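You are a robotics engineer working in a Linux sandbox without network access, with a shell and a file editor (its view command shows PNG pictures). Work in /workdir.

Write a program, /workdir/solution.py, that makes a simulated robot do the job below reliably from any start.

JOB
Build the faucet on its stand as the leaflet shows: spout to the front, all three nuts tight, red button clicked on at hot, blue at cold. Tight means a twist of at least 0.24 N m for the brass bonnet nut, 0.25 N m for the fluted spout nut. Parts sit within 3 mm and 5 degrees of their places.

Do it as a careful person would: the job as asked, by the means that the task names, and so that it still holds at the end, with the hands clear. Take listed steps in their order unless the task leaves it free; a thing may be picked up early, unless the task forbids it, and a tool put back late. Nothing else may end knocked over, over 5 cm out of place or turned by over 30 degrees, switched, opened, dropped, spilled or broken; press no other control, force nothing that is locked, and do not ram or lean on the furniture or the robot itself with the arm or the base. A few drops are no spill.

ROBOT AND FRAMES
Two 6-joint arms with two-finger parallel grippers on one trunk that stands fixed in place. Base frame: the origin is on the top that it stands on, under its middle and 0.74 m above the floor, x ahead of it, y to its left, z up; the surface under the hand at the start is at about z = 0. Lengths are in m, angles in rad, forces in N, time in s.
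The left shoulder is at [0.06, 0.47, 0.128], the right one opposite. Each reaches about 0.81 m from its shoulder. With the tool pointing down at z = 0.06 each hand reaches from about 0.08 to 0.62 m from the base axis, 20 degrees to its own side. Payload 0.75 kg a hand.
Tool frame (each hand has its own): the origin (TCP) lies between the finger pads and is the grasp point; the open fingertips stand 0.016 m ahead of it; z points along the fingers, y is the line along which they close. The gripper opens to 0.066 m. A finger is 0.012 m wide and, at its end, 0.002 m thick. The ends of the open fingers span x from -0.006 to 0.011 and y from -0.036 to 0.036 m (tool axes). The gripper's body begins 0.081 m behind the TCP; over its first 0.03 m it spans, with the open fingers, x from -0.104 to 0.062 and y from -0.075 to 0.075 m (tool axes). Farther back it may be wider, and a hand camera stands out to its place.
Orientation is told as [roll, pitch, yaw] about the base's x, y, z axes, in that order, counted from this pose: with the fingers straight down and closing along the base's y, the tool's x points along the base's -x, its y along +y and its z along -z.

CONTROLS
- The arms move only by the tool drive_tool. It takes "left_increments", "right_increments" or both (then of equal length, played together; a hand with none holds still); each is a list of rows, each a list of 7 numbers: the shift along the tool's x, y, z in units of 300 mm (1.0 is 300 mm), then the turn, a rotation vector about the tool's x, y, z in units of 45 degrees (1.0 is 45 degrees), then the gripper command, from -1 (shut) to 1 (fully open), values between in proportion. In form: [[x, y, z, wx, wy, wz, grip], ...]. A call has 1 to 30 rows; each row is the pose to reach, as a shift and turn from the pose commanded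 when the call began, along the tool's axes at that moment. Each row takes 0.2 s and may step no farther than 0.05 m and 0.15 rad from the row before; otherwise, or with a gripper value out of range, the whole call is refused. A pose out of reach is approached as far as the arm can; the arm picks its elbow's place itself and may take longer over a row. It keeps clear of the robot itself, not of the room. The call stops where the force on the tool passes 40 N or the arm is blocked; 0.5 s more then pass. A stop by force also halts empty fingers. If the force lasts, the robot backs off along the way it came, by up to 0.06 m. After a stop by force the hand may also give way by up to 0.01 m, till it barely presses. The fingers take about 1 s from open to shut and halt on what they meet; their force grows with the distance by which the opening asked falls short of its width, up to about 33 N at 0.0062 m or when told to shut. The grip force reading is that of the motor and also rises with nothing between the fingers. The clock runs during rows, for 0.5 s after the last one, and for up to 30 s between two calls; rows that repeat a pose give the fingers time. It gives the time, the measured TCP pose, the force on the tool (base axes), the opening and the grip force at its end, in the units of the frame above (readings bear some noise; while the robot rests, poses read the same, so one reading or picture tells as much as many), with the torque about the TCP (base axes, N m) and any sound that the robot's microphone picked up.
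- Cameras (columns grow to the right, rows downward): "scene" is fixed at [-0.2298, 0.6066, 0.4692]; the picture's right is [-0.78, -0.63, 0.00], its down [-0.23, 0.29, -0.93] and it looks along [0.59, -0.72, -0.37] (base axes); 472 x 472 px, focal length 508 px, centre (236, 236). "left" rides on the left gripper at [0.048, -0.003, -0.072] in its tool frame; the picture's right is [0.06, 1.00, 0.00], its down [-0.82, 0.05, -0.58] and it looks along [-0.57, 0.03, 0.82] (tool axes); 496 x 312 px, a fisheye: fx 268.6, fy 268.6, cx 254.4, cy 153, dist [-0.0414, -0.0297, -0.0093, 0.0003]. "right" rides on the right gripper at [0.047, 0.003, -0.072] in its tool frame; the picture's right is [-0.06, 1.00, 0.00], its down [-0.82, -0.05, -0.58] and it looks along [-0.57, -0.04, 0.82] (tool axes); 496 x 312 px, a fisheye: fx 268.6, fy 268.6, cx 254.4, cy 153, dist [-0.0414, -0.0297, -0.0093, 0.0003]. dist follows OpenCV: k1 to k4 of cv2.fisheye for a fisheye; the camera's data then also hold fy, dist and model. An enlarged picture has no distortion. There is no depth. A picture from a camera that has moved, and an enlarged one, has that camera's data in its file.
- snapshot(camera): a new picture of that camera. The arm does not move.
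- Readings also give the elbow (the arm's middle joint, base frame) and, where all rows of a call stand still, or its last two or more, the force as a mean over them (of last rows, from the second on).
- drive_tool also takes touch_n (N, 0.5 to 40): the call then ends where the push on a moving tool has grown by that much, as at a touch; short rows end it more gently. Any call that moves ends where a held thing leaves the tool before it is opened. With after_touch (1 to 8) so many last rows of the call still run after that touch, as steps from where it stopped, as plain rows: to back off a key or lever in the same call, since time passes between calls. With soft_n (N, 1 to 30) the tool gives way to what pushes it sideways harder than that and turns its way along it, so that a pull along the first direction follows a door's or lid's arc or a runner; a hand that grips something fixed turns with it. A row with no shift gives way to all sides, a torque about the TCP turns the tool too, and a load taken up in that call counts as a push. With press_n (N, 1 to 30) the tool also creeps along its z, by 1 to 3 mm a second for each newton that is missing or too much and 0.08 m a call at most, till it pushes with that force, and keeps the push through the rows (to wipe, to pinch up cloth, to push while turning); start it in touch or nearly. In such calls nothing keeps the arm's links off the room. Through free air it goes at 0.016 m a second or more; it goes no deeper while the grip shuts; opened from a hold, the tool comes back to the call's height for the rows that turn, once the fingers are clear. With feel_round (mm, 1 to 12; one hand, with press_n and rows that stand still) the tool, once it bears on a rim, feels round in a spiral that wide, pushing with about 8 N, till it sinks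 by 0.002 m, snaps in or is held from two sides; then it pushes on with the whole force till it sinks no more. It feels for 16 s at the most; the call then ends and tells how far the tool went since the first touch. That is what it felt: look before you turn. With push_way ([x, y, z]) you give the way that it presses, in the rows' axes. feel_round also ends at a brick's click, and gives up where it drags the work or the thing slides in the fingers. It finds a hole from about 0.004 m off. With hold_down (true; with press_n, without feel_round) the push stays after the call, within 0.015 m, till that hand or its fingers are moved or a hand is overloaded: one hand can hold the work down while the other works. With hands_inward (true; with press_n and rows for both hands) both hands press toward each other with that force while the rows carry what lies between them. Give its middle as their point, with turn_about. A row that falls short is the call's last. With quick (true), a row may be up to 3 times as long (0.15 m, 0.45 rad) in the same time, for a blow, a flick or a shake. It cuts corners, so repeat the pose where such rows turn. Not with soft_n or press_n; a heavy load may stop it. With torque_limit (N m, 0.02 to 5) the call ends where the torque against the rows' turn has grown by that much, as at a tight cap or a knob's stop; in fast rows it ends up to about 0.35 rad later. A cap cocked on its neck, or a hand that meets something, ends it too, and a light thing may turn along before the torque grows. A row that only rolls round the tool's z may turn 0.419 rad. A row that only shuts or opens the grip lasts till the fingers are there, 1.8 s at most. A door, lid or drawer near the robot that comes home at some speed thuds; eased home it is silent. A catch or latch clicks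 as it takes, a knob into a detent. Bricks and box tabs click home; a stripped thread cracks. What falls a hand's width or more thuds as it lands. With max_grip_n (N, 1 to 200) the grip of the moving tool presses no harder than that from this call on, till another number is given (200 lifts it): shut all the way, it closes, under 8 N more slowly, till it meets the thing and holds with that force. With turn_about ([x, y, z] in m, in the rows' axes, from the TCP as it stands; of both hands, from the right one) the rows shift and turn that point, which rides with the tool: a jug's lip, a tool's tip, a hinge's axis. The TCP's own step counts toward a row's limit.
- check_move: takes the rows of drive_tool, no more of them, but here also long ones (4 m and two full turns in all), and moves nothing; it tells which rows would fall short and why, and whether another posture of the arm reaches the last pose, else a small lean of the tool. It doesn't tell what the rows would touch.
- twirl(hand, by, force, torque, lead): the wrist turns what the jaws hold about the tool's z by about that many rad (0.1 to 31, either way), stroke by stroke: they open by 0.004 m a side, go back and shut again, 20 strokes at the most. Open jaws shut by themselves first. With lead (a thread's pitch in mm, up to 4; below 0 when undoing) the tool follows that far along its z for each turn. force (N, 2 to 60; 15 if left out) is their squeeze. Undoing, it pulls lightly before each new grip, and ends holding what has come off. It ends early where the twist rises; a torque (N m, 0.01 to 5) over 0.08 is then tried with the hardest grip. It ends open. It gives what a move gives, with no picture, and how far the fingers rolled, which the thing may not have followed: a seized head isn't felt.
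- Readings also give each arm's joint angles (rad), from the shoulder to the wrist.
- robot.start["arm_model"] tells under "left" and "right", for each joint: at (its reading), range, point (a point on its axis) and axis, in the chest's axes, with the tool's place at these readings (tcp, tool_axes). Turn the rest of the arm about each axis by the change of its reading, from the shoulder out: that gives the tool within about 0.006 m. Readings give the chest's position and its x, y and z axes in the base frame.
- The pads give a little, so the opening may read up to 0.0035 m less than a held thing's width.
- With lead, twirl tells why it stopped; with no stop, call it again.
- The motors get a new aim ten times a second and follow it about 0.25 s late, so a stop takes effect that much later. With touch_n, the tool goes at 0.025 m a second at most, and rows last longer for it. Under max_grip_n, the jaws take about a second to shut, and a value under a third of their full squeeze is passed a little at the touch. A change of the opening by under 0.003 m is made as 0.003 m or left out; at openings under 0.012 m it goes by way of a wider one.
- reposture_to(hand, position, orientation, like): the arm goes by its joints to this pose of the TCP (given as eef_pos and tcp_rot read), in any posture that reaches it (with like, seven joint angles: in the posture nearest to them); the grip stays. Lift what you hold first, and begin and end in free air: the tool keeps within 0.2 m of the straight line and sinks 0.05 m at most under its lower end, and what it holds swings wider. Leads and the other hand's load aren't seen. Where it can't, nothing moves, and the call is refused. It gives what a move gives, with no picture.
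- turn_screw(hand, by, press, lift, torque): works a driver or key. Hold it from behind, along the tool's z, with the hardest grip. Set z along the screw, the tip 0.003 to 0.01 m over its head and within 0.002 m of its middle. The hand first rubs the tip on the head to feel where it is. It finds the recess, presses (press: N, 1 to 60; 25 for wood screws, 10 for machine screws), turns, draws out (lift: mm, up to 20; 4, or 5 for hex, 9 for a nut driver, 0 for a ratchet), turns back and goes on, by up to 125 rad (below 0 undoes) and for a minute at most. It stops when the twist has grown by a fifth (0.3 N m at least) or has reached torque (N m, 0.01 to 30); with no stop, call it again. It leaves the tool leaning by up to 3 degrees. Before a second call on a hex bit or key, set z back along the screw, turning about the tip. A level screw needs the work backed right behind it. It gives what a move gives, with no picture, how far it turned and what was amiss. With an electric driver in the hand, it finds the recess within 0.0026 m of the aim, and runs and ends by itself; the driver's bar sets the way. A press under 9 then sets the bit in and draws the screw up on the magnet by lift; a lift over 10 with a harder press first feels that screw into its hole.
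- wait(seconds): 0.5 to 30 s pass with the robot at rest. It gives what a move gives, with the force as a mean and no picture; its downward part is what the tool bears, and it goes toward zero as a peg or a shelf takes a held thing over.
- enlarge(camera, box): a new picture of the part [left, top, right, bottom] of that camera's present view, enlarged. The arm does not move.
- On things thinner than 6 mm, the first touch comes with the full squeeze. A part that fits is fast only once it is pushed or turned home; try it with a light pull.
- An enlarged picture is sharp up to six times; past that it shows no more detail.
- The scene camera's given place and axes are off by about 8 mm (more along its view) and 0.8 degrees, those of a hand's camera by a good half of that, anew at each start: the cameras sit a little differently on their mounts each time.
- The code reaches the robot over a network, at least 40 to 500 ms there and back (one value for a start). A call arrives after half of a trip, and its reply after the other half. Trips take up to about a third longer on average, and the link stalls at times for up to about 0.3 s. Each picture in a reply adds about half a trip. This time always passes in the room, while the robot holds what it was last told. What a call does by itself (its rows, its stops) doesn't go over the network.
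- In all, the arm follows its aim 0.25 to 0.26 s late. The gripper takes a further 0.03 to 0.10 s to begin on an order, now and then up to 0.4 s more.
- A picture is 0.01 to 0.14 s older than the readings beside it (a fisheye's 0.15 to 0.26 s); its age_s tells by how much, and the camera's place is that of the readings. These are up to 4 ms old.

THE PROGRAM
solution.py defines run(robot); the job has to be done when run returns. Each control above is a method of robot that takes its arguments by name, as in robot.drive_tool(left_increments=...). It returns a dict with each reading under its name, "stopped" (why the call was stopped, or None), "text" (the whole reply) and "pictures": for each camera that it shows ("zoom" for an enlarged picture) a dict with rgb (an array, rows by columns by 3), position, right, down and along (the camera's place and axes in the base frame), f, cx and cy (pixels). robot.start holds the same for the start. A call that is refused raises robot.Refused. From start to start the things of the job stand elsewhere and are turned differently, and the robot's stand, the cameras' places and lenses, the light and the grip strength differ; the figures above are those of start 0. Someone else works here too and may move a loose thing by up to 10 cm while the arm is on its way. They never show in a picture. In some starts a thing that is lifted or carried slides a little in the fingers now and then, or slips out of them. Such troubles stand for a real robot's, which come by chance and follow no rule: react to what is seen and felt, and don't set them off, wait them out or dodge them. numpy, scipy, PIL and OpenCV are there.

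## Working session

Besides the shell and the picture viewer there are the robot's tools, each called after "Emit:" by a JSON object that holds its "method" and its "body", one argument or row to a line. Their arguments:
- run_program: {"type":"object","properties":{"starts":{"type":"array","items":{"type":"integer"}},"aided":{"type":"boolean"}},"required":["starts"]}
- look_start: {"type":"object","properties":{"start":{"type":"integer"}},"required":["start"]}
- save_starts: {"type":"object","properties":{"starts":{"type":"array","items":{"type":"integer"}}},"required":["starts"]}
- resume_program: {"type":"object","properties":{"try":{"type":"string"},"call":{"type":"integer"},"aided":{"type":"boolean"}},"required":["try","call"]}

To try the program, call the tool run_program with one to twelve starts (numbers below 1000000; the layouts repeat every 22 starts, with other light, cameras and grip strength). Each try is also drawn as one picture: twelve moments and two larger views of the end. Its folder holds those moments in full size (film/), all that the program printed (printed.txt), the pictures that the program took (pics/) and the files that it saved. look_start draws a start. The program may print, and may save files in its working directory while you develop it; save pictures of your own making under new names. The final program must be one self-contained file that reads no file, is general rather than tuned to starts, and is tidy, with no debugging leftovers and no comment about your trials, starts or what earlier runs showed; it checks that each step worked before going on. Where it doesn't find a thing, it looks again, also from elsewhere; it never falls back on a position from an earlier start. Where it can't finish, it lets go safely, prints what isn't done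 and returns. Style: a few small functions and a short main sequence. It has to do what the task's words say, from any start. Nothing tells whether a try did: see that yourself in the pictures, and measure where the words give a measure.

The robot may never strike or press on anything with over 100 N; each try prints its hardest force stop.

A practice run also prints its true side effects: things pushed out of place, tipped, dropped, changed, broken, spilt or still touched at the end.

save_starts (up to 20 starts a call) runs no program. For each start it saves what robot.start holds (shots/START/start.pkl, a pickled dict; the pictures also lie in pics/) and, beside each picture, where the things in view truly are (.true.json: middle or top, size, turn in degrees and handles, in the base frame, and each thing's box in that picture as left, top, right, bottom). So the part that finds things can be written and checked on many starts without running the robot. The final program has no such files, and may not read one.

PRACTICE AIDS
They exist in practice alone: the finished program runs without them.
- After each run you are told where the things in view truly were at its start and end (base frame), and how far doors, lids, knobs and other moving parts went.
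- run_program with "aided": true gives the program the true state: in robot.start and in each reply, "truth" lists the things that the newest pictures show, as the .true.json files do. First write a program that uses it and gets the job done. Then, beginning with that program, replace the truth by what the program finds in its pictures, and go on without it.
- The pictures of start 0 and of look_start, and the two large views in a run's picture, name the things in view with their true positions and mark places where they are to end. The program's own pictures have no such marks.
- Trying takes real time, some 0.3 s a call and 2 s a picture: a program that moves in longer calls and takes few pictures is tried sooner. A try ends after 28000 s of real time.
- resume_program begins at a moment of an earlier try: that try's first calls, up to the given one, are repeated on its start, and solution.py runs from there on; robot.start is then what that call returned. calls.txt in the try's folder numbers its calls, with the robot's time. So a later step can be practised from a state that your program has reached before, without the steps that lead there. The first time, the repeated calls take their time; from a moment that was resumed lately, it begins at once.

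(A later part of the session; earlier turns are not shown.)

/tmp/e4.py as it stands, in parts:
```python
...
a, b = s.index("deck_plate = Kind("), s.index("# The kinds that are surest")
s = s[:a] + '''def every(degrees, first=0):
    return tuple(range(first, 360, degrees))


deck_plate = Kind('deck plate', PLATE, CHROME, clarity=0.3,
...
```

Emit:
{"method": "run_program", "body": {
  "starts": [126,127,128,129,130,131,132,133,134,135,136,137],
  "aided": false
}}

```text
start 126: the program ran to its end; ended at 2160 s after 1225 calls; force stops 0; side effects: none; picture: runs/067_start126/film.png
truly, at the start (base frame, m): chrome deck plate middle [0.509, -0.08, 0.019], turned -90.0 degrees; valve cartridge middle [0.346, 0.115, 0.047], turned -90.0 degrees; fiber gasket middle [0.346, 0.172, 0.022], turned -90.0 degrees; chrome dome middle [0.416, 0.128, 0.031], turned -90.0 degrees; cross handle middle [0.429, 0.218, 0.022], turned -90.0 degrees; spout seal ring middle [0.54, -0.325, 0.022], turned -90.0 degrees; valve cartridge middle [0.346, -0.275, 0.047], turned -90.0 degrees; fiber gasket middle [0.346, -0.332, 0.022], turned -90.0 degrees; chrome dome middle [0.416, -0.288, 0.031], turned -90.0 degrees; cross handle middle [0.46, -0.399, 0.022], turned 74.0 degrees; spout seal ring middle [0.54, -0.395, 0.022], turned -90.0 degrees; swing spout middle [0.539, 0.169, 0.045], turned -180.0 degrees; spray diverter middle [0.484, -0.33, 0.03], turned -90.0 degrees; brass bonnet nut middle [0.352, 0.235, 0.023], turned -90.0 degrees; red index button middle [0.482, 0.185, 0.019], turned -90.0 degrees; brass bonnet nut middle [0.352, -0.395, 0.023], turned -90.0 degrees
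truly, at the end (base frame, m): chrome deck plate middle [0.388, -0.08, 0.049], turned -90.0 degrees; valve cartridge middle [0.388, 0.021, 0.087], turned -105.0 degrees; fiber gasket middle [0.388, 0.02, 0.079], turned -106.0 degrees; chrome dome middle [0.388, 0.021, 0.075], turned -150.0 degrees; cross handle middle [0.388, 0.021, 0.104], turned 0.0 degrees; valve cartridge middle [0.388, -0.182, 0.087], turned -76.0 degrees; fiber gasket middle [0.389, -0.182, 0.079], turned -46.0 degrees; chrome dome middle [0.389, -0.181, 0.075], turned 0.0 degrees; cross handle middle [0.387, -0.182, 0.104], turned -179.0 degrees; spout seal ring middle [0.388, -0.081, 0.104], turned -55.0 degrees; swing spout middle [0.312, -0.082, 0.096], turned -90.0 degrees; spray diverter middle [0.387, -0.08, 0.11], turned -60.0 degrees; brass bonnet nut middle [0.388, 0.021, 0.074], turned -170.0 degrees; red index button middle [0.388, 0.021, 0.121], turned -132.0 degrees; brass bonnet nut middle [0.388, -0.182, 0.074], turned -49.0 degrees; blue index button middle [0.388, -0.182, 0.121], turned 66.0 degrees
The faucet is built.

start 127: the program ran to its end; ended at 2415 s after 1256 calls; force stops 1, the hardest at 40 N; side effects: none; picture: runs/067_start127/film.png
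truly, at the start (base frame, m): chrome deck plate middle [0.409, -0.08, 0.019], turned -90.0 degrees; valve cartridge middle [0.246, 0.115, 0.047], turned -90.0 degrees; fiber gasket middle [0.246, 0.172, 0.022], turned -90.0 degrees; chrome dome middle [0.316, 0.128, 0.031], turned -90.0 degrees; cross handle middle [0.171, 0.206, 0.01], turned -68.0 degrees; spout seal ring middle [0.44, -0.325, 0.022], turned -90.0 degrees; valve cartridge middle [0.246, -0.275, 0.047], turned -90.0 degrees; fiber gasket middle [0.246, -0.332, 0.022], turned -90.0 degrees; chrome dome middle [0.316, -0.288, 0.031], turned -90.0 degrees; cross handle middle [0.329, -0.378, 0.022], turned -90.0 degrees; spout seal ring middle [0.44, -0.395, 0.022], turned -90.0 degrees; swing spout middle [0.439, 0.169, 0.045], turned -180.0 degrees; spray diverter middle [0.384, -0.33, 0.03], turned -90.0 degrees; brass bonnet nut middle [0.252, 0.235, 0.023], turned -90.0 degrees; red index button middle [0.382, 0.185, 0.019], turned -90.0 degrees; brass bonnet nut middle [0.252, -0.395, 0.023], turned -90.0 degrees
truly, at the end (base frame, m): chrome deck plate middle [0.289, -0.079, 0.049], turned -90.0 degrees; valve cartridge middle [0.289, 0.023, 0.087], turned -91.0 degrees; fiber gasket middle [0.289, 0.022, 0.079], turned -85.0 degrees; chrome dome middle [0.289, 0.022, 0.075], turned -105.0 degrees; cross handle middle [0.289, 0.022, 0.104], turned -90.0 degrees; spout seal ring middle [0.289, -0.079, 0.058], turned -35.0 degrees; valve cartridge middle [0.288, -0.181, 0.087], turned -91.0 degrees; chrome dome middle [0.288, -0.181, 0.075], turned 15.0 degrees; cross handle middle [0.288, -0.181, 0.104], turned 0.0 degrees; spout seal ring middle [0.289, -0.08, 0.104], turned -74.0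 degrees; swing spout middle [0.212, -0.08, 0.096], turned -90.0 degrees; spray diverter middle [0.289, -0.079, 0.11], turned -60.0 degrees; brass bonnet nut middle [0.289, 0.022, 0.074], turned -169.0 degrees; red index button middle [0.289, 0.022, 0.121], turned -121.0 degrees; blue index button middle [0.288, -0.181, 0.121], turned 180.0 degrees; fluted spout nut middle [0.288, -0.08, 0.12], turned 2.0 degrees
The faucet is built.

start 128: the program ran to its end; ended at 2073 s after 1282 calls; force stops 0; side effects: none; picture: runs/067_start128/film.png
truly, at the start (base frame, m): chrome deck plate middle [0.409, -0.08, 0.019], turned -90.0 degrees; valve cartridge middle [0.246, 0.115, 0.047], turned -90.0 degrees; fiber gasket middle [0.246, 0.172, 0.022], turned -90.0 degrees; chrome dome middle [0.316, 0.128, 0.031], turned -90.0 degrees; cross handle middle [0.15, 0.133, 0.01], turned 147.0 degrees; spout seal ring middle [0.44, -0.325, 0.022], turned -90.0 degrees; valve cartridge middle [0.246, -0.275, 0.047], turned -90.0 degrees; fiber gasket middle [0.246, -0.332, 0.022], turned -90.0 degrees; chrome dome middle [0.316, -0.288, 0.031], turned -90.0 degrees; cross handle middle [0.329, -0.395, 0.022], turned -130.0 degrees; spout seal ring middle [0.44, -0.395, 0.022], turned -90.0 degrees; swing spout middle [0.439, 0.169, 0.045], turned -180.0 degrees; spray diverter middle [0.416, -0.442, 0.018], turned 42.0 degrees; brass bonnet nut middle [0.244, 0.239, 0.023], turned -39.0 degrees; red index button middle [0.382, 0.185, 0.019], turned -90.0 degrees; brass bonnet nut middle [0.252, -0.395, 0.023], turned -90.0 degrees
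truly, at the end (base frame, m): chrome deck plate middle [0.289, -0.078, 0.049], turned -90.0 degrees; valve cartridge middle [0.289, 0.022, 0.087], turned -90.0 degrees; fiber gasket middle [0.288, 0.023, 0.079], turned -85.0 degrees; chrome dome middle [0.288, 0.022, 0.075], turned -165.0 degrees; cross handle middle [0.288, 0.022, 0.104], turned 180.0 degrees; spout seal ring middle [0.289, -0.079, 0.058], turned -35.0 degrees; valve cartridge middle [0.288, -0.18, 0.087], turned -91.0 degrees; fiber gasket middle [0.289, -0.18, 0.079], turned -46.0 degrees; chrome dome middle [0.288, -0.179, 0.075], turned 15.0 degrees; cross handle middle [0.288, -0.18, 0.104], turned 180.0 degrees; spout seal ring middle [0.289, -0.08, 0.104], turned -75.0 degrees; swing spout middle [0.212, -0.08, 0.096], turned -90.0 degrees; spray diverter middle [0.288, -0.079, 0.11], turned 105.0 degrees; brass bonnet nut middle [0.288, 0.023, 0.074], turned -106.0 degrees; red index button middle [0.288, 0.023, 0.121], turned -120.0 degrees; brass bonnet nut middle [0.288, -0.181, 0.074], turned -63.0 degrees
The faucet is built.

start 129: the program ran to its end; ended at 2543 s after 1529 calls; force stops 0; side effects: none; picture: runs/067_start129/film.png
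truly, at the start (base frame, m): chrome deck plate middle [0.409, -0.08, 0.019], turned -90.0 degrees; valve cartridge middle [0.246, 0.115, 0.047], turned -90.0 degrees; fiber gasket middle [0.246, 0.172, 0.022], turned -90.0 degrees; chrome dome middle [0.301, 0.144, 0.031], turned -14.0 degrees; cross handle middle [0.329, 0.218, 0.022], turned -90.0 degrees; spout seal ring middle [0.44, -0.325, 0.022], turned -90.0 degrees; valve cartridge middle [0.246, -0.275, 0.047], turned -90.0 degrees; fiber gasket middle [0.246, -0.332, 0.022], turned -90.0 degrees; chrome dome middle [0.316, -0.288, 0.031], turned -90.0 degrees; cross handle middle [0.308, -0.406, 0.022], turned 97.0 degrees; spout seal ring middle [0.44, -0.395, 0.022], turned -90.0 degrees; swing spout middle [0.439, 0.169, 0.045], turned -180.0 degrees; spray diverter middle [0.384, -0.33, 0.03], turned -90.0 degrees; brass bonnet nut middle [0.252, 0.235, 0.023], turned -90.0 degrees; red index button middle [0.382, 0.185, 0.019], turned -90.0 degrees; brass bonnet nut middle [0.236, -0.379, 0.023], turned 15.0 degrees
truly, at the end (base frame, m): chrome deck plate middle [0.29, -0.08, 0.049], turned -90.0 degrees; valve cartridge middle [0.291, 0.021, 0.087], turned -91.0 degrees; fiber gasket middle [0.292, 0.021, 0.079], turned -90.0 degrees; chrome dome middle [0.292, 0.02, 0.075], turned -59.0 degrees; cross handle middle [0.291, 0.021, 0.104], turned -179.0 degrees; spout seal ring middle [0.29, -0.081, 0.058], turned 80.0 degrees; valve cartridge middle [0.29, -0.181, 0.087], turned -91.0 degrees; fiber gasket middle [0.29, -0.181, 0.079], turned -91.0 degrees; chrome dome middle [0.289, -0.181, 0.075], turned 15.0 degrees; cross handle middle [0.289, -0.181, 0.104], turned 178.0 degrees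; spout seal ring middle [0.291, -0.081, 0.104], turned -72.0 degrees; swing spout middle [0.214, -0.081, 0.096], turned -90.0 degrees; spray diverter middle [0.29, -0.08, 0.11], turned -30.0 degrees; brass bonnet nut middle [0.291, 0.022, 0.074], turned -155.0 degrees; red index button middle [0.291, 0.022, 0.121], turned -120.0 degrees; brass bonnet nut middle [0.289, -0.182, 0.074], turned -50.0 degrees
the right hand was stopped: stopped in row 2 (right hand): the held thing left the tool; the commanded pose is now the measured one; trying again
the right hand was stopped: stopped in row 4 (right hand): the held thing left the tool; the commanded pose is now the measured one; trying again
something keeps the fingers from the seal ring; trying again
The faucet is built.

start 130: the program ran to its end; ended at 2376 s after 1508 calls; force stops 0; side effects: none; picture: runs/067_start130/film.png
truly, at the start (base frame, m): chrome deck plate middle [0.509, -0.08, 0.019], turned -90.0 degrees; valve cartridge middle [0.346, 0.115, 0.047], turned -90.0 degrees; fiber gasket middle [0.346, 0.172, 0.022], turned -90.0 degrees; chrome dome middle [0.416, 0.128, 0.031], turned -90.0 degrees; cross handle middle [0.429, 0.218, 0.022], turned -90.0 degrees; spout seal ring middle [0.54, -0.325, 0.022], turned -90.0 degrees; valve cartridge middle [0.346, -0.275, 0.047], turned -90.0 degrees; fiber gasket middle [0.346, -0.332, 0.022], turned -90.0 degrees; chrome dome middle [0.416, -0.288, 0.031], turned -90.0 degrees; cross handle middle [0.429, -0.378, 0.022], turned -90.0 degrees; spout seal ring middle [0.54, -0.395, 0.022], turned -90.0 degrees; swing spout middle [0.539, 0.169, 0.045], turned -180.0 degrees; spray diverter middle [0.499, -0.352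, 0.03], turned -34.0 degrees; brass bonnet nut middle [0.352, 0.235, 0.023], turned -90.0 degrees; red index button middle [0.482, 0.185, 0.019], turned -90.0 degrees; brass bonnet nut middle [0.353, -0.378, 0.023], turned -13.0 degrees
truly, at the end (base frame, m): chrome deck plate middle [0.388, -0.078, 0.049], turned -89.0 degrees; valve cartridge middle [0.388, 0.022, 0.087], turned -105.0 degrees; fiber gasket middle [0.388, 0.023, 0.079], turned -106.0 degrees; chrome dome middle [0.389, 0.022, 0.075], turned -150.0 degrees; cross handle middle [0.388, 0.022, 0.104], turned -180.0 degrees; spout seal ring middle [0.388, -0.08, 0.058], turned -80.0 degrees; valve cartridge middle [0.388, -0.181, 0.087], turned -62.0 degrees; fiber gasket middle [0.389, -0.18, 0.079], turned -116.0 degrees; chrome dome middle [0.389, -0.18, 0.075], turned -75.0 degrees; cross handle middle [0.388, -0.181, 0.104], turned 0.0 degrees; spout seal ring middle [0.389, -0.08, 0.104], turned -59.0 degrees; swing spout middle [0.312, -0.08, 0.096], turned -90.0 degrees; spray diverter middle [0.388, -0.079, 0.11], turned 0.0 degrees; brass bonnet nut middle [0.388, 0.022, 0.074], turned -108.0 degrees; red index button middle [0.388, 0.022, 0.121], turned -89.0 degrees; brass bonnet nut middle [0.388, -0.181, 0.074], turned 12.0 degrees
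the left hand was stopped: stopped in row 11 (left hand): the held thing left the tool; the commanded pose is now the measured one; trying again
the fingers missed the bonnet nut; trying again
the spout does not find its way on; trying again
The faucet is built.

start 131: the program ran to its end; ended at 1971 s after 1092 calls; force stops 4, the hardest at 40 N; side effects: none; picture: runs/067_start131/film.png
truly, at the start (base frame, m): chrome deck plate middle [0.509, -0.08, 0.019], turned -90.0 degrees; valve cartridge middle [0.346, 0.115, 0.047], turned -90.0 degrees; fiber gasket middle [0.346, 0.172, 0.022], turned -90.0 degrees; chrome dome middle [0.416, 0.128, 0.031], turned -90.0 degrees; cross handle middle [0.428, 0.257, 0.022], turned 53.0 degrees; spout seal ring middle [0.54, -0.325, 0.022], turned -90.0 degrees; valve cartridge middle [0.346, -0.275, 0.047], turned -90.0 degrees; fiber gasket middle [0.346, -0.332, 0.022], turned -90.0 degrees; chrome dome middle [0.428, -0.297, 0.031], turned -125.0 degrees; cross handle middle [0.435, -0.417, 0.022], turned 93.0 degrees; spout seal ring middle [0.54, -0.395, 0.022], turned -90.0 degrees; swing spout middle [0.539, 0.169, 0.045], turned -180.0 degrees; spray diverter middle [0.494, -0.381, 0.03], turned -161.0 degrees; brass bonnet nut middle [0.352, 0.235, 0.023], turned -90.0 degrees; red index button middle [0.482, 0.185, 0.019], turned -90.0 degrees; brass bonnet nut middle [0.341, -0.402, 0.023], turned -24.0 degrees
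truly, at the end (base frame, m): chrome deck plate middle [0.387, -0.077, 0.049], turned -90.0 degrees; valve cartridge middle [0.387, 0.024, 0.087], turned -105.0 degrees; fiber gasket middle [0.387, 0.024, 0.079], turned -105.0 degrees; chrome dome middle [0.416, 0.129, 0.031], turned -90.0 degrees; cross handle middle [0.428, 0.258, 0.022], turned 53.0 degrees; spout seal ring middle [0.391, -0.07, 0.058], turned -55.0 degrees; valve cartridge middle [0.388, -0.18, 0.087], turned -75.0 degrees; fiber gasket middle [0.388, -0.179, 0.079], turned -45.0 degrees; chrome dome middle [0.427, -0.296, 0.031], turned -125.0 degrees; cross handle middle [0.434, -0.416, 0.022], turned 92.0 degrees; spout seal ring middle [0.387, -0.076, 0.104], turned -59.0 degrees; swing spout middle [0.311, -0.08, 0.096], turned -88.0 degrees; brass bonnet nut middle [0.387, 0.024, 0.074], turned -168.0 degrees; red index button middle [0.482, 0.186, 0.019], turned -90.0 degrees; brass bonnet nut middle [0.388, -0.179, 0.074], turned 55.0 degrees; blue index button middle [0.482, 0.121, 0.019], turned -90.0 degrees
the right hand was stopped: stopped in row 10 (right hand): the force on the tool passed its limit at 40 N (the readings are from after the stop); the commanded pose is now the measured one; trying again
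the right hand was stopped: stopped in row 11 (right hand): the force on the tool passed its limit at 40 N (the readings are from after the stop); the commanded pose is now the measured one; trying again
the right hand was stopped: stopped in row 10 (right hand): the force on the tool passed its limit at 40 N (the readings are from after the stop); the commanded pose is now the measured one; trying again
Stopped: the spout cannot be set straight. Not fitted: dome, dome, handle, handle, red button, blue button

start 132: the program ran to its end; ended at 1961 s after 1240 calls; force stops 0; side effects: none; picture: runs/067_start132/film.png
truly, at the start (base frame, m): chrome deck plate middle [0.409, -0.08, 0.019], turned -90.0 degrees; valve cartridge middle [0.246, 0.115, 0.047], turned -90.0 degrees; fiber gasket middle [0.246, 0.172, 0.022], turned -90.0 degrees; chrome dome middle [0.316, 0.128, 0.031], turned -90.0 degrees; cross handle middle [0.329, 0.218, 0.022], turned -90.0 degrees; spout seal ring middle [0.44, -0.325, 0.022], turned -90.0 degrees; valve cartridge middle [0.246, -0.275, 0.047], turned -90.0 degrees; fiber gasket middle [0.246, -0.332, 0.022], turned -90.0 degrees; chrome dome middle [0.316, -0.288, 0.031], turned -90.0 degrees; cross handle middle [0.329, -0.378, 0.022], turned -90.0 degrees; spout seal ring middle [0.44, -0.395, 0.022], turned -90.0 degrees; swing spout middle [0.439, 0.169, 0.045], turned -180.0 degrees; spray diverter middle [0.384, -0.33, 0.03], turned -90.0 degrees; brass bonnet nut middle [0.252, 0.246, 0.023], turned -22.0 degrees; red index button middle [0.382, 0.185, 0.019], turned -90.0 degrees; brass bonnet nut middle [0.252, -0.395, 0.023], turned -90.0 degrees
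truly, at the end (base frame, m): chrome deck plate middle [0.289, -0.08, 0.049], turned -90.0 degrees; valve cartridge middle [0.288, 0.022, 0.087], turned -90.0 degrees; fiber gasket middle [0.289, 0.022, 0.079], turned -91.0 degrees; chrome dome middle [0.289, 0.022, 0.075], turned -105.0 degrees; cross handle middle [0.288, 0.023, 0.104], turned -179.0 degrees; spout seal ring middle [0.288, -0.08, 0.058], turned -35.0 degrees; valve cartridge middle [0.288, -0.181, 0.087], turned -91.0 degrees; fiber gasket middle [0.288, -0.181, 0.079], turned -31.0 degrees; chrome dome middle [0.288, -0.181, 0.075], turned 15.0 degrees; cross handle middle [0.288, -0.181, 0.104], turned -1.0 degrees; spout seal ring middle [0.289, -0.08, 0.104], turned -75.0 degrees; swing spout middle [0.212, -0.08, 0.096], turned -91.0 degrees; spray diverter middle [0.288, -0.079, 0.11], turned -59.0 degrees; brass bonnet nut middle [0.289, 0.022, 0.074], turned -95.0 degrees; red index button middle [0.289, 0.022, 0.121], turned -105.0 degrees; brass bonnet nut middle [0.288, -0.181, 0.074], turned -48.0 degrees
The faucet is built.

start 133: the program ran to its end; ended at 2636 s after 1305 calls; force stops 0; side effects: none; picture: runs/067_start133/film.png
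truly, at the start (base frame, m): chrome deck plate middle [0.409, -0.08, 0.019], turned -90.0 degrees; valve cartridge middle [0.246, 0.115, 0.047], turned -90.0 degrees; fiber gasket middle [0.246, 0.172, 0.022], turned -90.0 degrees; chrome dome middle [0.316, 0.128, 0.031], turned -90.0 degrees; cross handle middle [0.185, 0.241, 0.012], turned 115.0 degrees; spout seal ring middle [0.44, -0.325, 0.022], turned -90.0 degrees; valve cartridge middle [0.246, -0.275, 0.047], turned -90.0 degrees; fiber gasket middle [0.246, -0.332, 0.022], turned -90.0 degrees; chrome dome middle [0.316, -0.288, 0.031], turned -90.0 degrees; cross handle middle [0.329, -0.378, 0.022], turned -90.0 degrees; spout seal ring middle [0.44, -0.395, 0.022], turned -90.0 degrees; swing spout middle [0.439, 0.169, 0.045], turned -180.0 degrees; spray diverter middle [0.382, -0.391, 0.03], turned 60.0 degrees; brass bonnet nut middle [0.252, 0.235, 0.023], turned -90.0 degrees; red index button middle [0.389, 0.179, 0.019], turned 138.0 degrees; brass bonnet nut middle [0.252, -0.395, 0.023], turned -90.0 degrees
truly, at the end (base frame, m): chrome deck plate middle [0.29, -0.078, 0.049], turned -90.0 degrees; valve cartridge middle [0.289, 0.022, 0.087], turned -90.0 degrees; fiber gasket middle [0.29, 0.023, 0.079], turned -90.0 degrees; chrome dome middle [0.29, 0.023, 0.075], turned -150.0 degrees; cross handle middle [0.289, 0.022, 0.104], turned 90.0 degrees; spout seal ring middle [0.289, -0.079, 0.058], turned -63.0 degrees; valve cartridge middle [0.289, -0.18, 0.087], turned -90.0 degrees; fiber gasket middle [0.288, -0.18, 0.079], turned -47.0 degrees; chrome dome middle [0.289, -0.181, 0.075], turned 15.0 degrees; cross handle middle [0.289, -0.18, 0.104], turned -1.0 degrees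; spout seal ring middle [0.29, -0.079, 0.104], turned -74.0 degrees; swing spout middle [0.213, -0.079, 0.096], turned -91.0 degrees; spray diverter middle [0.289, -0.079, 0.11], turned 105.0 degrees; brass bonnet nut middle [0.289, 0.023, 0.074], turned -169.0 degrees; red index button middle [0.289, 0.023, 0.121], turned 125.0 degrees; brass bonnet nut middle [0.289, -0.18, 0.074], turned -70.0 degrees
The faucet is built.

start 134: the program ran to its end; ended at 2546 s after 1285 calls; force stops 1, the hardest at 40 N; side effects: none; picture: runs/067_start134/film.png
truly, at the start (base frame, m): chrome deck plate middle [0.509, -0.08, 0.019], turned -90.0 degrees; valve cartridge middle [0.346, 0.115, 0.047], turned -90.0 degrees; fiber gasket middle [0.346, 0.172, 0.022], turned -90.0 degrees; chrome dome middle [0.416, 0.128, 0.031], turned -90.0 degrees; cross handle middle [0.277, 0.137, 0.01], turned 45.0 degrees; spout seal ring middle [0.54, -0.325, 0.022], turned -90.0 degrees; valve cartridge middle [0.346, -0.275, 0.047], turned -90.0 degrees; fiber gasket middle [0.346, -0.332, 0.022], turned -90.0 degrees; chrome dome middle [0.416, -0.288, 0.031], turned -90.0 degrees; cross handle middle [0.435, -0.404, 0.022], turned 153.0 degrees; spout seal ring middle [0.54, -0.395, 0.022], turned -90.0 degrees; swing spout middle [0.539, 0.169, 0.045], turned -180.0 degrees; spray diverter middle [0.581, -0.4, 0.018], turned 70.0 degrees; brass bonnet nut middle [0.348, 0.242, 0.023], turned 44.0 degrees; red index button middle [0.482, 0.185, 0.019], turned -90.0 degrees; brass bonnet nut middle [0.352, -0.395, 0.023], turned -90.0 degrees
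truly, at the end (base frame, m): chrome deck plate middle [0.389, -0.078, 0.049], turned -90.0 degrees; valve cartridge middle [0.388, 0.022, 0.087], turned -106.0 degrees; fiber gasket middle [0.389, 0.022, 0.079], turned -108.0 degrees; chrome dome middle [0.389, 0.022, 0.075], turned -104.0 degrees; cross handle middle [0.388, 0.022, 0.104], turned 0.0 degrees; valve cartridge middle [0.388, -0.181, 0.087], turned -75.0 degrees; fiber gasket middle [0.388, -0.181, 0.079], turned -45.0 degrees; chrome dome middle [0.388, -0.181, 0.075], turned 15.0 degrees; cross handle middle [0.388, -0.18, 0.104], turned -91.0 degrees; swing spout middle [0.312, -0.079, 0.096], turned -91.0 degrees; brass bonnet nut middle [0.388, 0.022, 0.074], turned 26.0 degrees; red index button middle [0.388, 0.022, 0.121], turned -121.0 degrees; brass bonnet nut middle [0.388, -0.181, 0.074], turned -64.0 degrees; blue index button middle [0.388, -0.181, 0.121], turned -119.0 degrees; fluted spout nut middle [0.388, -0.079, 0.12], turned -83.0 degrees; orange crew t-shirt middle [0.491, -0.562, 0.046], its own corners (two of the hem, then the upper outer ends) [[0.534, -0.463, 0.002], [0.515, -0.495, 0.002], [0.451, -0.465, 0.031], [0.465, -0.466, 0.004]], the middle of its top edge [0.47, -0.62, 0.079], 12% lying open
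The faucet is built.

start 135: the program ran to its end; ended at 2419 s after 1310 calls; force stops 0; side effects: none; picture: runs/067_start135/film.png
truly, at the start (base frame, m): chrome deck plate middle [0.409, -0.08, 0.019], turned -90.0 degrees; valve cartridge middle [0.246, 0.115, 0.047], turned -90.0 degrees; fiber gasket middle [0.246, 0.172, 0.022], turned -90.0 degrees; chrome dome middle [0.316, 0.128, 0.031], turned -90.0 degrees; cross handle middle [0.174, 0.233, 0.011], turned -105.0 degrees; spout seal ring middle [0.44, -0.325, 0.022], turned -90.0 degrees; valve cartridge middle [0.246, -0.275, 0.047], turned -90.0 degrees; fiber gasket middle [0.246, -0.332, 0.022], turned -90.0 degrees; chrome dome middle [0.316, -0.288, 0.031], turned -90.0 degrees; cross handle middle [0.329, -0.378, 0.022], turned -90.0 degrees; spout seal ring middle [0.44, -0.395, 0.022], turned -90.0 degrees; swing spout middle [0.439, 0.169, 0.045], turned -180.0 degrees; spray diverter middle [0.386, -0.437, 0.018], turned -50.0 degrees; brass bonnet nut middle [0.252, 0.235, 0.023], turned -90.0 degrees; red index button middle [0.382, 0.185, 0.019], turned -90.0 degrees; brass bonnet nut middle [0.252, -0.395, 0.023], turned -90.0 degrees
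truly, at the end (base frame, m): chrome deck plate middle [0.289, -0.08, 0.049], turned -90.0 degrees; valve cartridge middle [0.289, 0.021, 0.087], turned -91.0 degrees; fiber gasket middle [0.289, 0.021, 0.079], turned -91.0 degrees; chrome dome middle [0.288, 0.021, 0.075], turned -165.0 degrees; cross handle middle [0.289, 0.021, 0.104], turned 1.0 degrees; spout seal ring middle [0.289, -0.08, 0.058], turned -35.0 degrees; valve cartridge middle [0.288, -0.182, 0.087], turned -90.0 degrees; fiber gasket middle [0.288, -0.181, 0.079], turned -46.0 degrees; chrome dome middle [0.289, -0.181, 0.075], turned 19.0 degrees; cross handle middle [0.287, -0.182, 0.104], turned -1.0 degrees; spout seal ring middle [0.289, -0.08, 0.104], turned -71.0 degrees; swing spout middle [0.212, -0.08, 0.096], turned -91.0 degrees; spray diverter middle [0.289, -0.08, 0.11], turned 89.0 degrees; brass bonnet nut middle [0.289, 0.022, 0.074], turned -157.0 degrees; red index button middle [0.289, 0.022, 0.121], turned -122.0 degrees; brass bonnet nut middle [0.288, -0.181, 0.074], turned -48.0 degrees
the seal ring is not in the fingers; trying again
The faucet is built.

start 136: the program ran to its end; ended at 2527 s after 1279 calls; force stops 2, the hardest at 41 N; side effects: none; picture: runs/067_start136/film.png
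truly, at the start (base frame, m): chrome deck plate middle [0.509, -0.08, 0.019], turned -90.0 degrees; valve cartridge middle [0.346, 0.115, 0.047], turned -90.0 degrees; fiber gasket middle [0.346, 0.172, 0.022], turned -90.0 degrees; chrome dome middle [0.416, 0.128, 0.031], turned -90.0 degrees; cross handle middle [0.419, 0.291, 0.012], turned -7.0 degrees; spout seal ring middle [0.54, -0.325, 0.022], turned -90.0 degrees; valve cartridge middle [0.346, -0.275, 0.047], turned -90.0 degrees; fiber gasket middle [0.346, -0.332, 0.022], turned -90.0 degrees; chrome dome middle [0.416, -0.288, 0.031], turned -90.0 degrees; cross handle middle [0.429, -0.378, 0.022], turned -90.0 degrees; spout seal ring middle [0.54, -0.395, 0.022], turned -90.0 degrees; swing spout middle [0.539, 0.169, 0.045], turned -180.0 degrees; spray diverter middle [0.463, -0.319, 0.03], turned -89.0 degrees; brass bonnet nut middle [0.352, 0.235, 0.023], turned -90.0 degrees; red index button middle [0.482, 0.185, 0.019], turned -90.0 degrees; brass bonnet nut middle [0.352, -0.395, 0.023], turned -90.0 degrees
truly, at the end (base frame, m): chrome deck plate middle [0.389, -0.079, 0.049], turned -90.0 degrees; valve cartridge middle [0.389, 0.021, 0.087], turned -106.0 degrees; fiber gasket middle [0.389, 0.021, 0.079], turned -106.0 degrees; chrome dome middle [0.389, 0.02, 0.075], turned -149.0 degrees; cross handle middle [0.389, 0.021, 0.104], turned 0.0 degrees; spout seal ring middle [0.389, -0.081, 0.058], turned -51.0 degrees; valve cartridge middle [0.388, -0.182, 0.087], turned -75.0 degrees; fiber gasket middle [0.389, -0.181, 0.079], turned -46.0 degrees; chrome dome middle [0.389, -0.183, 0.075], turned 15.0 degrees; cross handle middle [0.388, -0.182, 0.104], turned 0.0 degrees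; spout seal ring middle [0.389, -0.081, 0.104], turned -57.0 degrees; swing spout middle [0.313, -0.08, 0.096], turned -91.0 degrees; spray diverter middle [0.389, -0.08, 0.11], turned -61.0 degrees; brass bonnet nut middle [0.388, 0.021, 0.074], turned 149.0 degrees; red index button middle [0.388, 0.021, 0.121], turned -120.0 degrees; brass bonnet nut middle [0.388, -0.182, 0.074], turned -50.0 degrees
The faucet is built.

start 137: the program ran to its end; ended at 2031 s after 1238 calls; force stops 1, the hardest at 40 N; side effects: none; picture: runs/067_start137/film.png
truly, at the start (base frame, m): chrome deck plate middle [0.509, -0.08, 0.019], turned -90.0 degrees; valve cartridge middle [0.346, 0.115, 0.047], turned -90.0 degrees; fiber gasket middle [0.346, 0.172, 0.022], turned -90.0 degrees; chrome dome middle [0.406, 0.139, 0.031], turned 38.0 degrees; cross handle middle [0.429, 0.218, 0.022], turned -90.0 degrees; spout seal ring middle [0.54, -0.325, 0.022], turned -90.0 degrees; valve cartridge middle [0.346, -0.275, 0.047], turned -90.0 degrees; fiber gasket middle [0.346, -0.332, 0.022], turned -90.0 degrees; chrome dome middle [0.411, -0.298, 0.031], turned 34.0 degrees; cross handle middle [0.429, -0.378, 0.022], turned -90.0 degrees; spout seal ring middle [0.54, -0.395, 0.022], turned -90.0 degrees; swing spout middle [0.539, 0.169, 0.045], turned -180.0 degrees; spray diverter middle [0.577, -0.443, 0.018], turned 10.0 degrees; brass bonnet nut middle [0.352, 0.235, 0.023], turned -90.0 degrees; red index button middle [0.482, 0.185, 0.019], turned -90.0 degrees; brass bonnet nut middle [0.347, -0.411, 0.023], turned 60.0 degrees
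truly, at the end (base frame, m): chrome deck plate middle [0.389, -0.08, 0.049], turned -90.0 degrees; valve cartridge middle [0.389, 0.022, 0.087], turned -106.0 degrees; fiber gasket middle [0.388, 0.022, 0.079], turned -106.0 degrees; chrome dome middle [0.389, 0.021, 0.075], turned -22.0 degrees; cross handle middle [0.389, 0.022, 0.104], turned 1.0 degrees; valve cartridge middle [0.388, -0.181, 0.087], turned -77.0 degrees; fiber gasket middle [0.388, -0.181, 0.079], turned -66.0 degrees; chrome dome middle [0.389, -0.181, 0.075], turned 93.0 degrees; cross handle middle [0.388, -0.181, 0.104], turned -89.0 degrees; swing spout middle [0.312, -0.081, 0.096], turned -90.0 degrees; brass bonnet nut middle [0.388, 0.022, 0.074], turned -177.0 degrees; red index button middle [0.388, 0.022, 0.121], turned -90.0 degrees; brass bonnet nut middle [0.388, -0.181, 0.074], turned 132.0 degrees; blue index button middle [0.388, -0.181, 0.121], turned 2.0 degrees; fluted spout nut middle [0.388, -0.08, 0.12], turned -67.0 degrees; orange crew t-shirt middle [0.491, -0.561, 0.046], its own corners (two of the hem, then the upper outer ends) [[0.534, -0.463, 0.002], [0.515, -0.495, 0.002], [0.451, -0.465, 0.031], [0.465, -0.466, 0.004]], the middle of its top edge [0.47, -0.62, 0.079], 12% lying open
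The faucet is built.
```

```bash
cd /workdir; pkill -f "free -m" ; sort -k3 -n /tmp/mem.log | head -2; d=runs/067_start131; wc -l $d/calls.txt; head -3 $d/calls.txt | cut -c1-200; ls $d | head; ls $d/pics | wc -l; ls $d/pics | tail -40 | tr '\n' ' '
```

```text
04:54:25 432 0 0.07
04:55:25 454 0 0.15
1092 runs/067_start131/calls.txt
1 0.9 s reposture_to
2 1.9 s reposture_to
3 5.1 s drive_tool
calls.txt
film
film.png
pics
printed.txt
solution.py
254
785_zoom.json 785_zoom.png 786_zoom.json 786_zoom.png 795_zoom.json 795_zoom.png 796_zoom.json 796_zoom.png 839_zoom.json 839_zoom.png 840_zoom.json 840_zoom.png 855_zoom.json 855_zoom.png 858_zoom.json 858_zoom.png 860_zoom.json 860_zoom.png 861_zoom.json 861_zoom.png 877_zoom.json 877_zoom.png 878_zoom.json 878_zoom.png 882_zoom.json 882_zoom.png 883_zoom.json 883_zoom.png 885_zoom.json 885_zoom.png 908_zoom.json 908_zoom.png 909_zoom.json 909_zoom.png 918_zoom.json 918_zoom.png 919_zoom.json 919_zoom.png 935_zoom.json 935_zoom.png 
```

View /workdir/runs/067_start131/film.png

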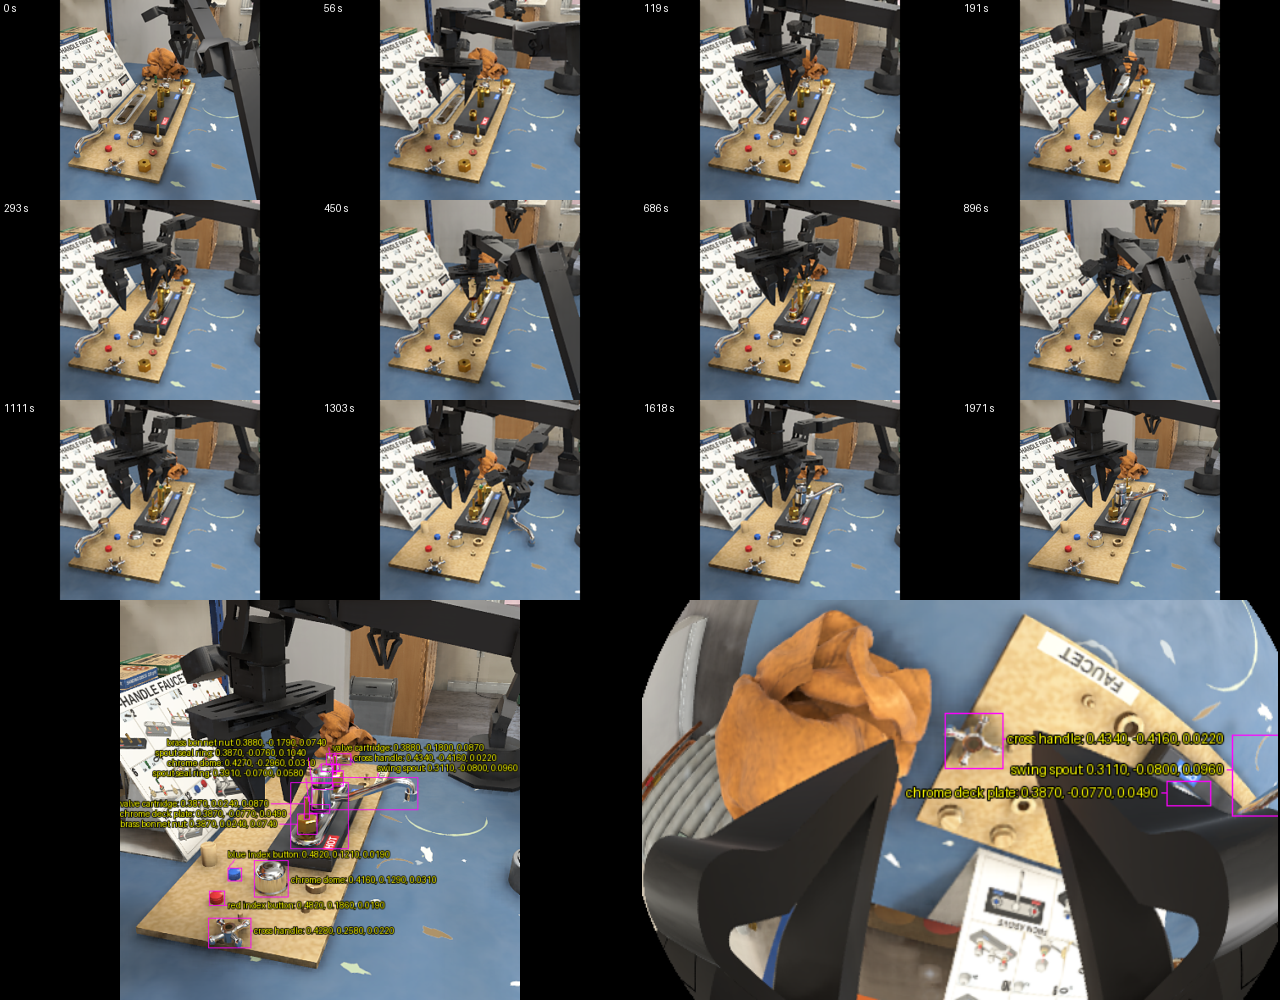

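```bash
cd /workdir && ps aux | grep -E "sleep|while" | grep -v grep | cut -c1-200; d=runs/067_start131; ls $d/pics | grep png | sed 's/_zoom.png//' | sort -n | tail -42 | tr '\n' ' '; echo; sed -n '900,1092p' $d/calls.txt | awk '{printf "%s:%s:%s ", $1,$2,substr($4,1,3)}'
cat > mp <<'EOF'
#!/usr/bin/env python3
# mp cols size RUN n n n ... -> v/a.png from pics/
import sys,glob
from PIL import Image, ImageDraw
cols,size=int(sys.argv[1]),int(sys.argv[2]); d=sorted(glob.glob('/workdir/runs/'+sys.argv[3]+'*'))[-1]; ims=[]
for n in sys.argv[4:]:
    m=Image.open(d+'/pics/%03d_zoom.png'%int(n)).rotate(180); s=size/max(m.size); m=m.convert('RGB').resize((int(m.width*s),int(m.height*s)),Image.LANCZOS); ImageDraw.Draw(m).text((3,3),n,fill=(255,255,0)); ims.append(m)
w=max(m.width for m in ims); h=max(m.height for m in ims)
W=Image.new('RGB',(w*cols,h*((len(ims)+cols-1)//cols)))
for i,m in enumerate(ims): W.paste(m,(w*(i%cols),h*(i//cols)))
W.save('/workdir/v/a.png')
EOF
chmod +x mp
```

```text
agent    31170  0.0  0.0   7696  3348 ?        S    05:01   0:00 sleep 20
agent    31177  0.0  0.0   7696  3316 ?        S    05:01   0:00 sleep 60
765 785 786 795 796 839 840 855 858 860 861 877 878 882 883 885 908 909 918 919 935 1003 1004 1006 1025 1026 1028 1049 1050 1052 1070 1071 1073 1092 1093 1095 1116 1117 1119 1135 1136 1138 
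900:1602.0:dri 901:1605.0:dri 902:1606.4:dri 903:1607.6:dri 904:1608.7:dri 905:1617.5:dri 906:1618.5:dri 907:1619.9:dri 908:1621.1:dri 909:1622.3:dri 910:1625.3:dri 911:1626.6:dri 912:1628.0:dri 913:1629.2:dri 914:1636.1:dri 915:1643.0:dri 916:1644.3:dri 917:1645.5:dri 918:1646.7:dri 919:1649.6:dri 920:1651.0:dri 921:1652.3:dri 922:1653.5:dri 923:1660.9:dri 924:1668.1:dri 925:1669.6:dri 926:1670.7:dri 927:1671.9:dri 928:1674.8:dri 929:1676.2:dri 930:1677.6:dri 931:1678.8:dri 932:1682.0:dri 933:1683.2:dri 934:1684.6:dri 935:1685.8:dri 936:1686.9:dri 937:1688.9:dri 938:1690.5:dri 939:1691.5:rep 940:1697.2:dri 941:1697.5:enl 942:1697.9:enl 943:1702.0:dri 944:1702.2:enl 945:1703.4:dri 946:1704.7:dri 947:1706.3:dri 948:1707.6:dri 949:1711.0:dri 950:1712.4:dri 951:1713.8:dri 952:1715.0:dri 953:1720.4:dri 954:1723.1:dri 955:1724.5:dri 956:1725.7:dri 957:1726.9:dri 958:1729.7:dri 959:1731.2:dri 960:1732.2:rep 961:1736.6:dri 962:1736.9:enl 963:1737.3:enl 964:1742.2:dri 965:1742.4:enl 966:1743.6:dri 967:1744.8:dri 968:1746.3:dri 969:1747.7:dri 970:1749.2:dri 971:1750.6:dri 972:1751.9:dri 973:1755.3:dri 974:1756.7:dri 975:1758.1:dri 976:1759.3:dri 977:1761.7:dri 978:1764.5:dri 979:1765.9:dri 980:1767.1:dri 981:1768.2:dri 982:1771.0:dri 983:1772.7:dri 984:1773.7:rep 985:1778.1:dri 986:1778.4:enl 987:1778.9:enl 988:1784.0:dri 989:1784.3:enl 990:1785.7:dri 991:1786.9:dri 992:1788.5:dri 993:1791.9:dri 994:1793.3:dri 995:1794.5:dri 996:1796.5:dri 997:1798.9:dri 998:1801.6:dri 999:1803.0:dri 1000:1804.2:dri 1001:1805.4:dri 1002:1808.2:dri 1003:1809.8:dri 1004:1810.8:rep 1005:1815.3:dri 1006:1815.5:enl 1007:1816.0:enl 1008:1820.8:dri 1009:1821.1:enl 1010:1822.3:dri 1011:1823.5:dri 1012:1825.1:dri 1013:1826.5:dri 1014:1827.9:dri 1015:1829.2:dri 1016:1832.4:dri 1017:1833.8:dri 1018:1834.9:dri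 1019:1836.7:dri 1020:1838.7:dri 1021:1841.1:dri 1022:1843.7:dri 1023:1845.1:dri 1024:1846.3:dri 1025:1847.4:dri 1026:1850.3:dri 1027:1854.7:dri 1028:1855.0:enl 1029:1855.4:enl 1030:1860.6:dri 1031:1860.9:enl 1032:1862.3:dri 1033:1863.5:dri 1034:1865.0:dri 1035:1866.5:dri 1036:1867.9:dri 1037:1869.3:dri 1038:1870.7:dri 1039:1874.1:dri 1040:1875.4:dri 1041:1876.6:dri 1042:1878.2:dri 1043:1880.2:dri 1044:1882.5:dri 1045:1884.8:dri 1046:1886.2:dri 1047:1887.4:dri 1048:1888.6:dri 1049:1891.4:dri 1050:1895.9:dri 1051:1896.1:enl 1052:1896.6:enl 1053:1901.9:dri 1054:1902.2:enl 1055:1903.5:dri 1056:1904.7:dri 1057:1906.3:dri 1058:1909.7:dri 1059:1911.1:dri 1060:1912.4:dri 1061:1913.8:dri 1062:1915.3:dri 1063:1917.0:dri 1064:1918.7:dri 1065:1920.1:dri 1066:1921.3:dri 1067:1922.4:dri 1068:1925.2:dri 1069:1929.7:dri 1070:1930.0:enl 1071:1930.4:enl 1072:1935.5:dri 1073:1935.8:enl 1074:1937.1:dri 1075:1938.3:dri 1076:1939.9:dri 1077:1943.4:dri 1078:1944.7:dri 1079:1946.3:dri 1080:1947.5:dri 1081:1948.9:dri 1082:1950.5:dri 1083:1952.1:dri 1084:1953.7:dri 1085:1955.0:dri 1086:1956.2:dri 1087:1957.4:dri 1088:1960.2:dri 1089:1961.4:dri 1090:1962.6:dri 1091:1965.2:dri 1092:1971.1:dri 
```

```bash
cd /workdir; ls; cmp solution.py final_v1.py && echo same; wc -l solution.py; ps aux | grep -c "sleep"
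```

```text
D.pkl
__pycache__
an1.py
an2.py
an3.py
an4.py
an5.py
an6.py
an7.py
ba.py
ba2.py
base.py
dev.py
e.py
e1.py
e2.py
e3.py
e4.py
e5.py
e6.py
ed.py
ex.py
final_v1.py
fnd.py
full.py
kin.py
km.pkl
km.py
km2.py
lagan.py
lagan2.py
lagan3.py
lagan4.py
lagan5.py
lagan6.py
lg
lib.py
mk.sh
mo
mont.py
mp
ov.py
ovl.py
pics
pk
plot.py
prof.py
r.py
rings.pkl
rl
runs
sh.sh
shots
side.py
solution.py
src
src_bak1
src_bak10
src_bak2
src_bak3
src_bak4
src_bak5
src_bak6
src_bak7
src_bak8
src_bak9
st
st.py
start0
t1.py
t10.py
t11.py
t12.py
t13.py
t14.py
t2.py
t20.py
t21.py
t22.py
t23.py
t24.py
t25.py
t26.py
t27.py
t28.py
t29.py
t3.py
t30.py
t31.py
t32.py
t33.py
t34.py
t35.py
t36.py
t37.py
t38.py
t39.py
t4.py
t40.py
t41.py
t42.py
t43.py
t44.py
t45.py
t46.py
t47.py
t48.py
t49.py
t50.py
t51.py
t52.py
t6.py
t7.py
t8.py
t9.py
tr
v
x1.py
x2.py
x3.py
x4.py
x5.py
x6.py
x7.py
x8.py
x9.py
same
1903 solution.py
3
```

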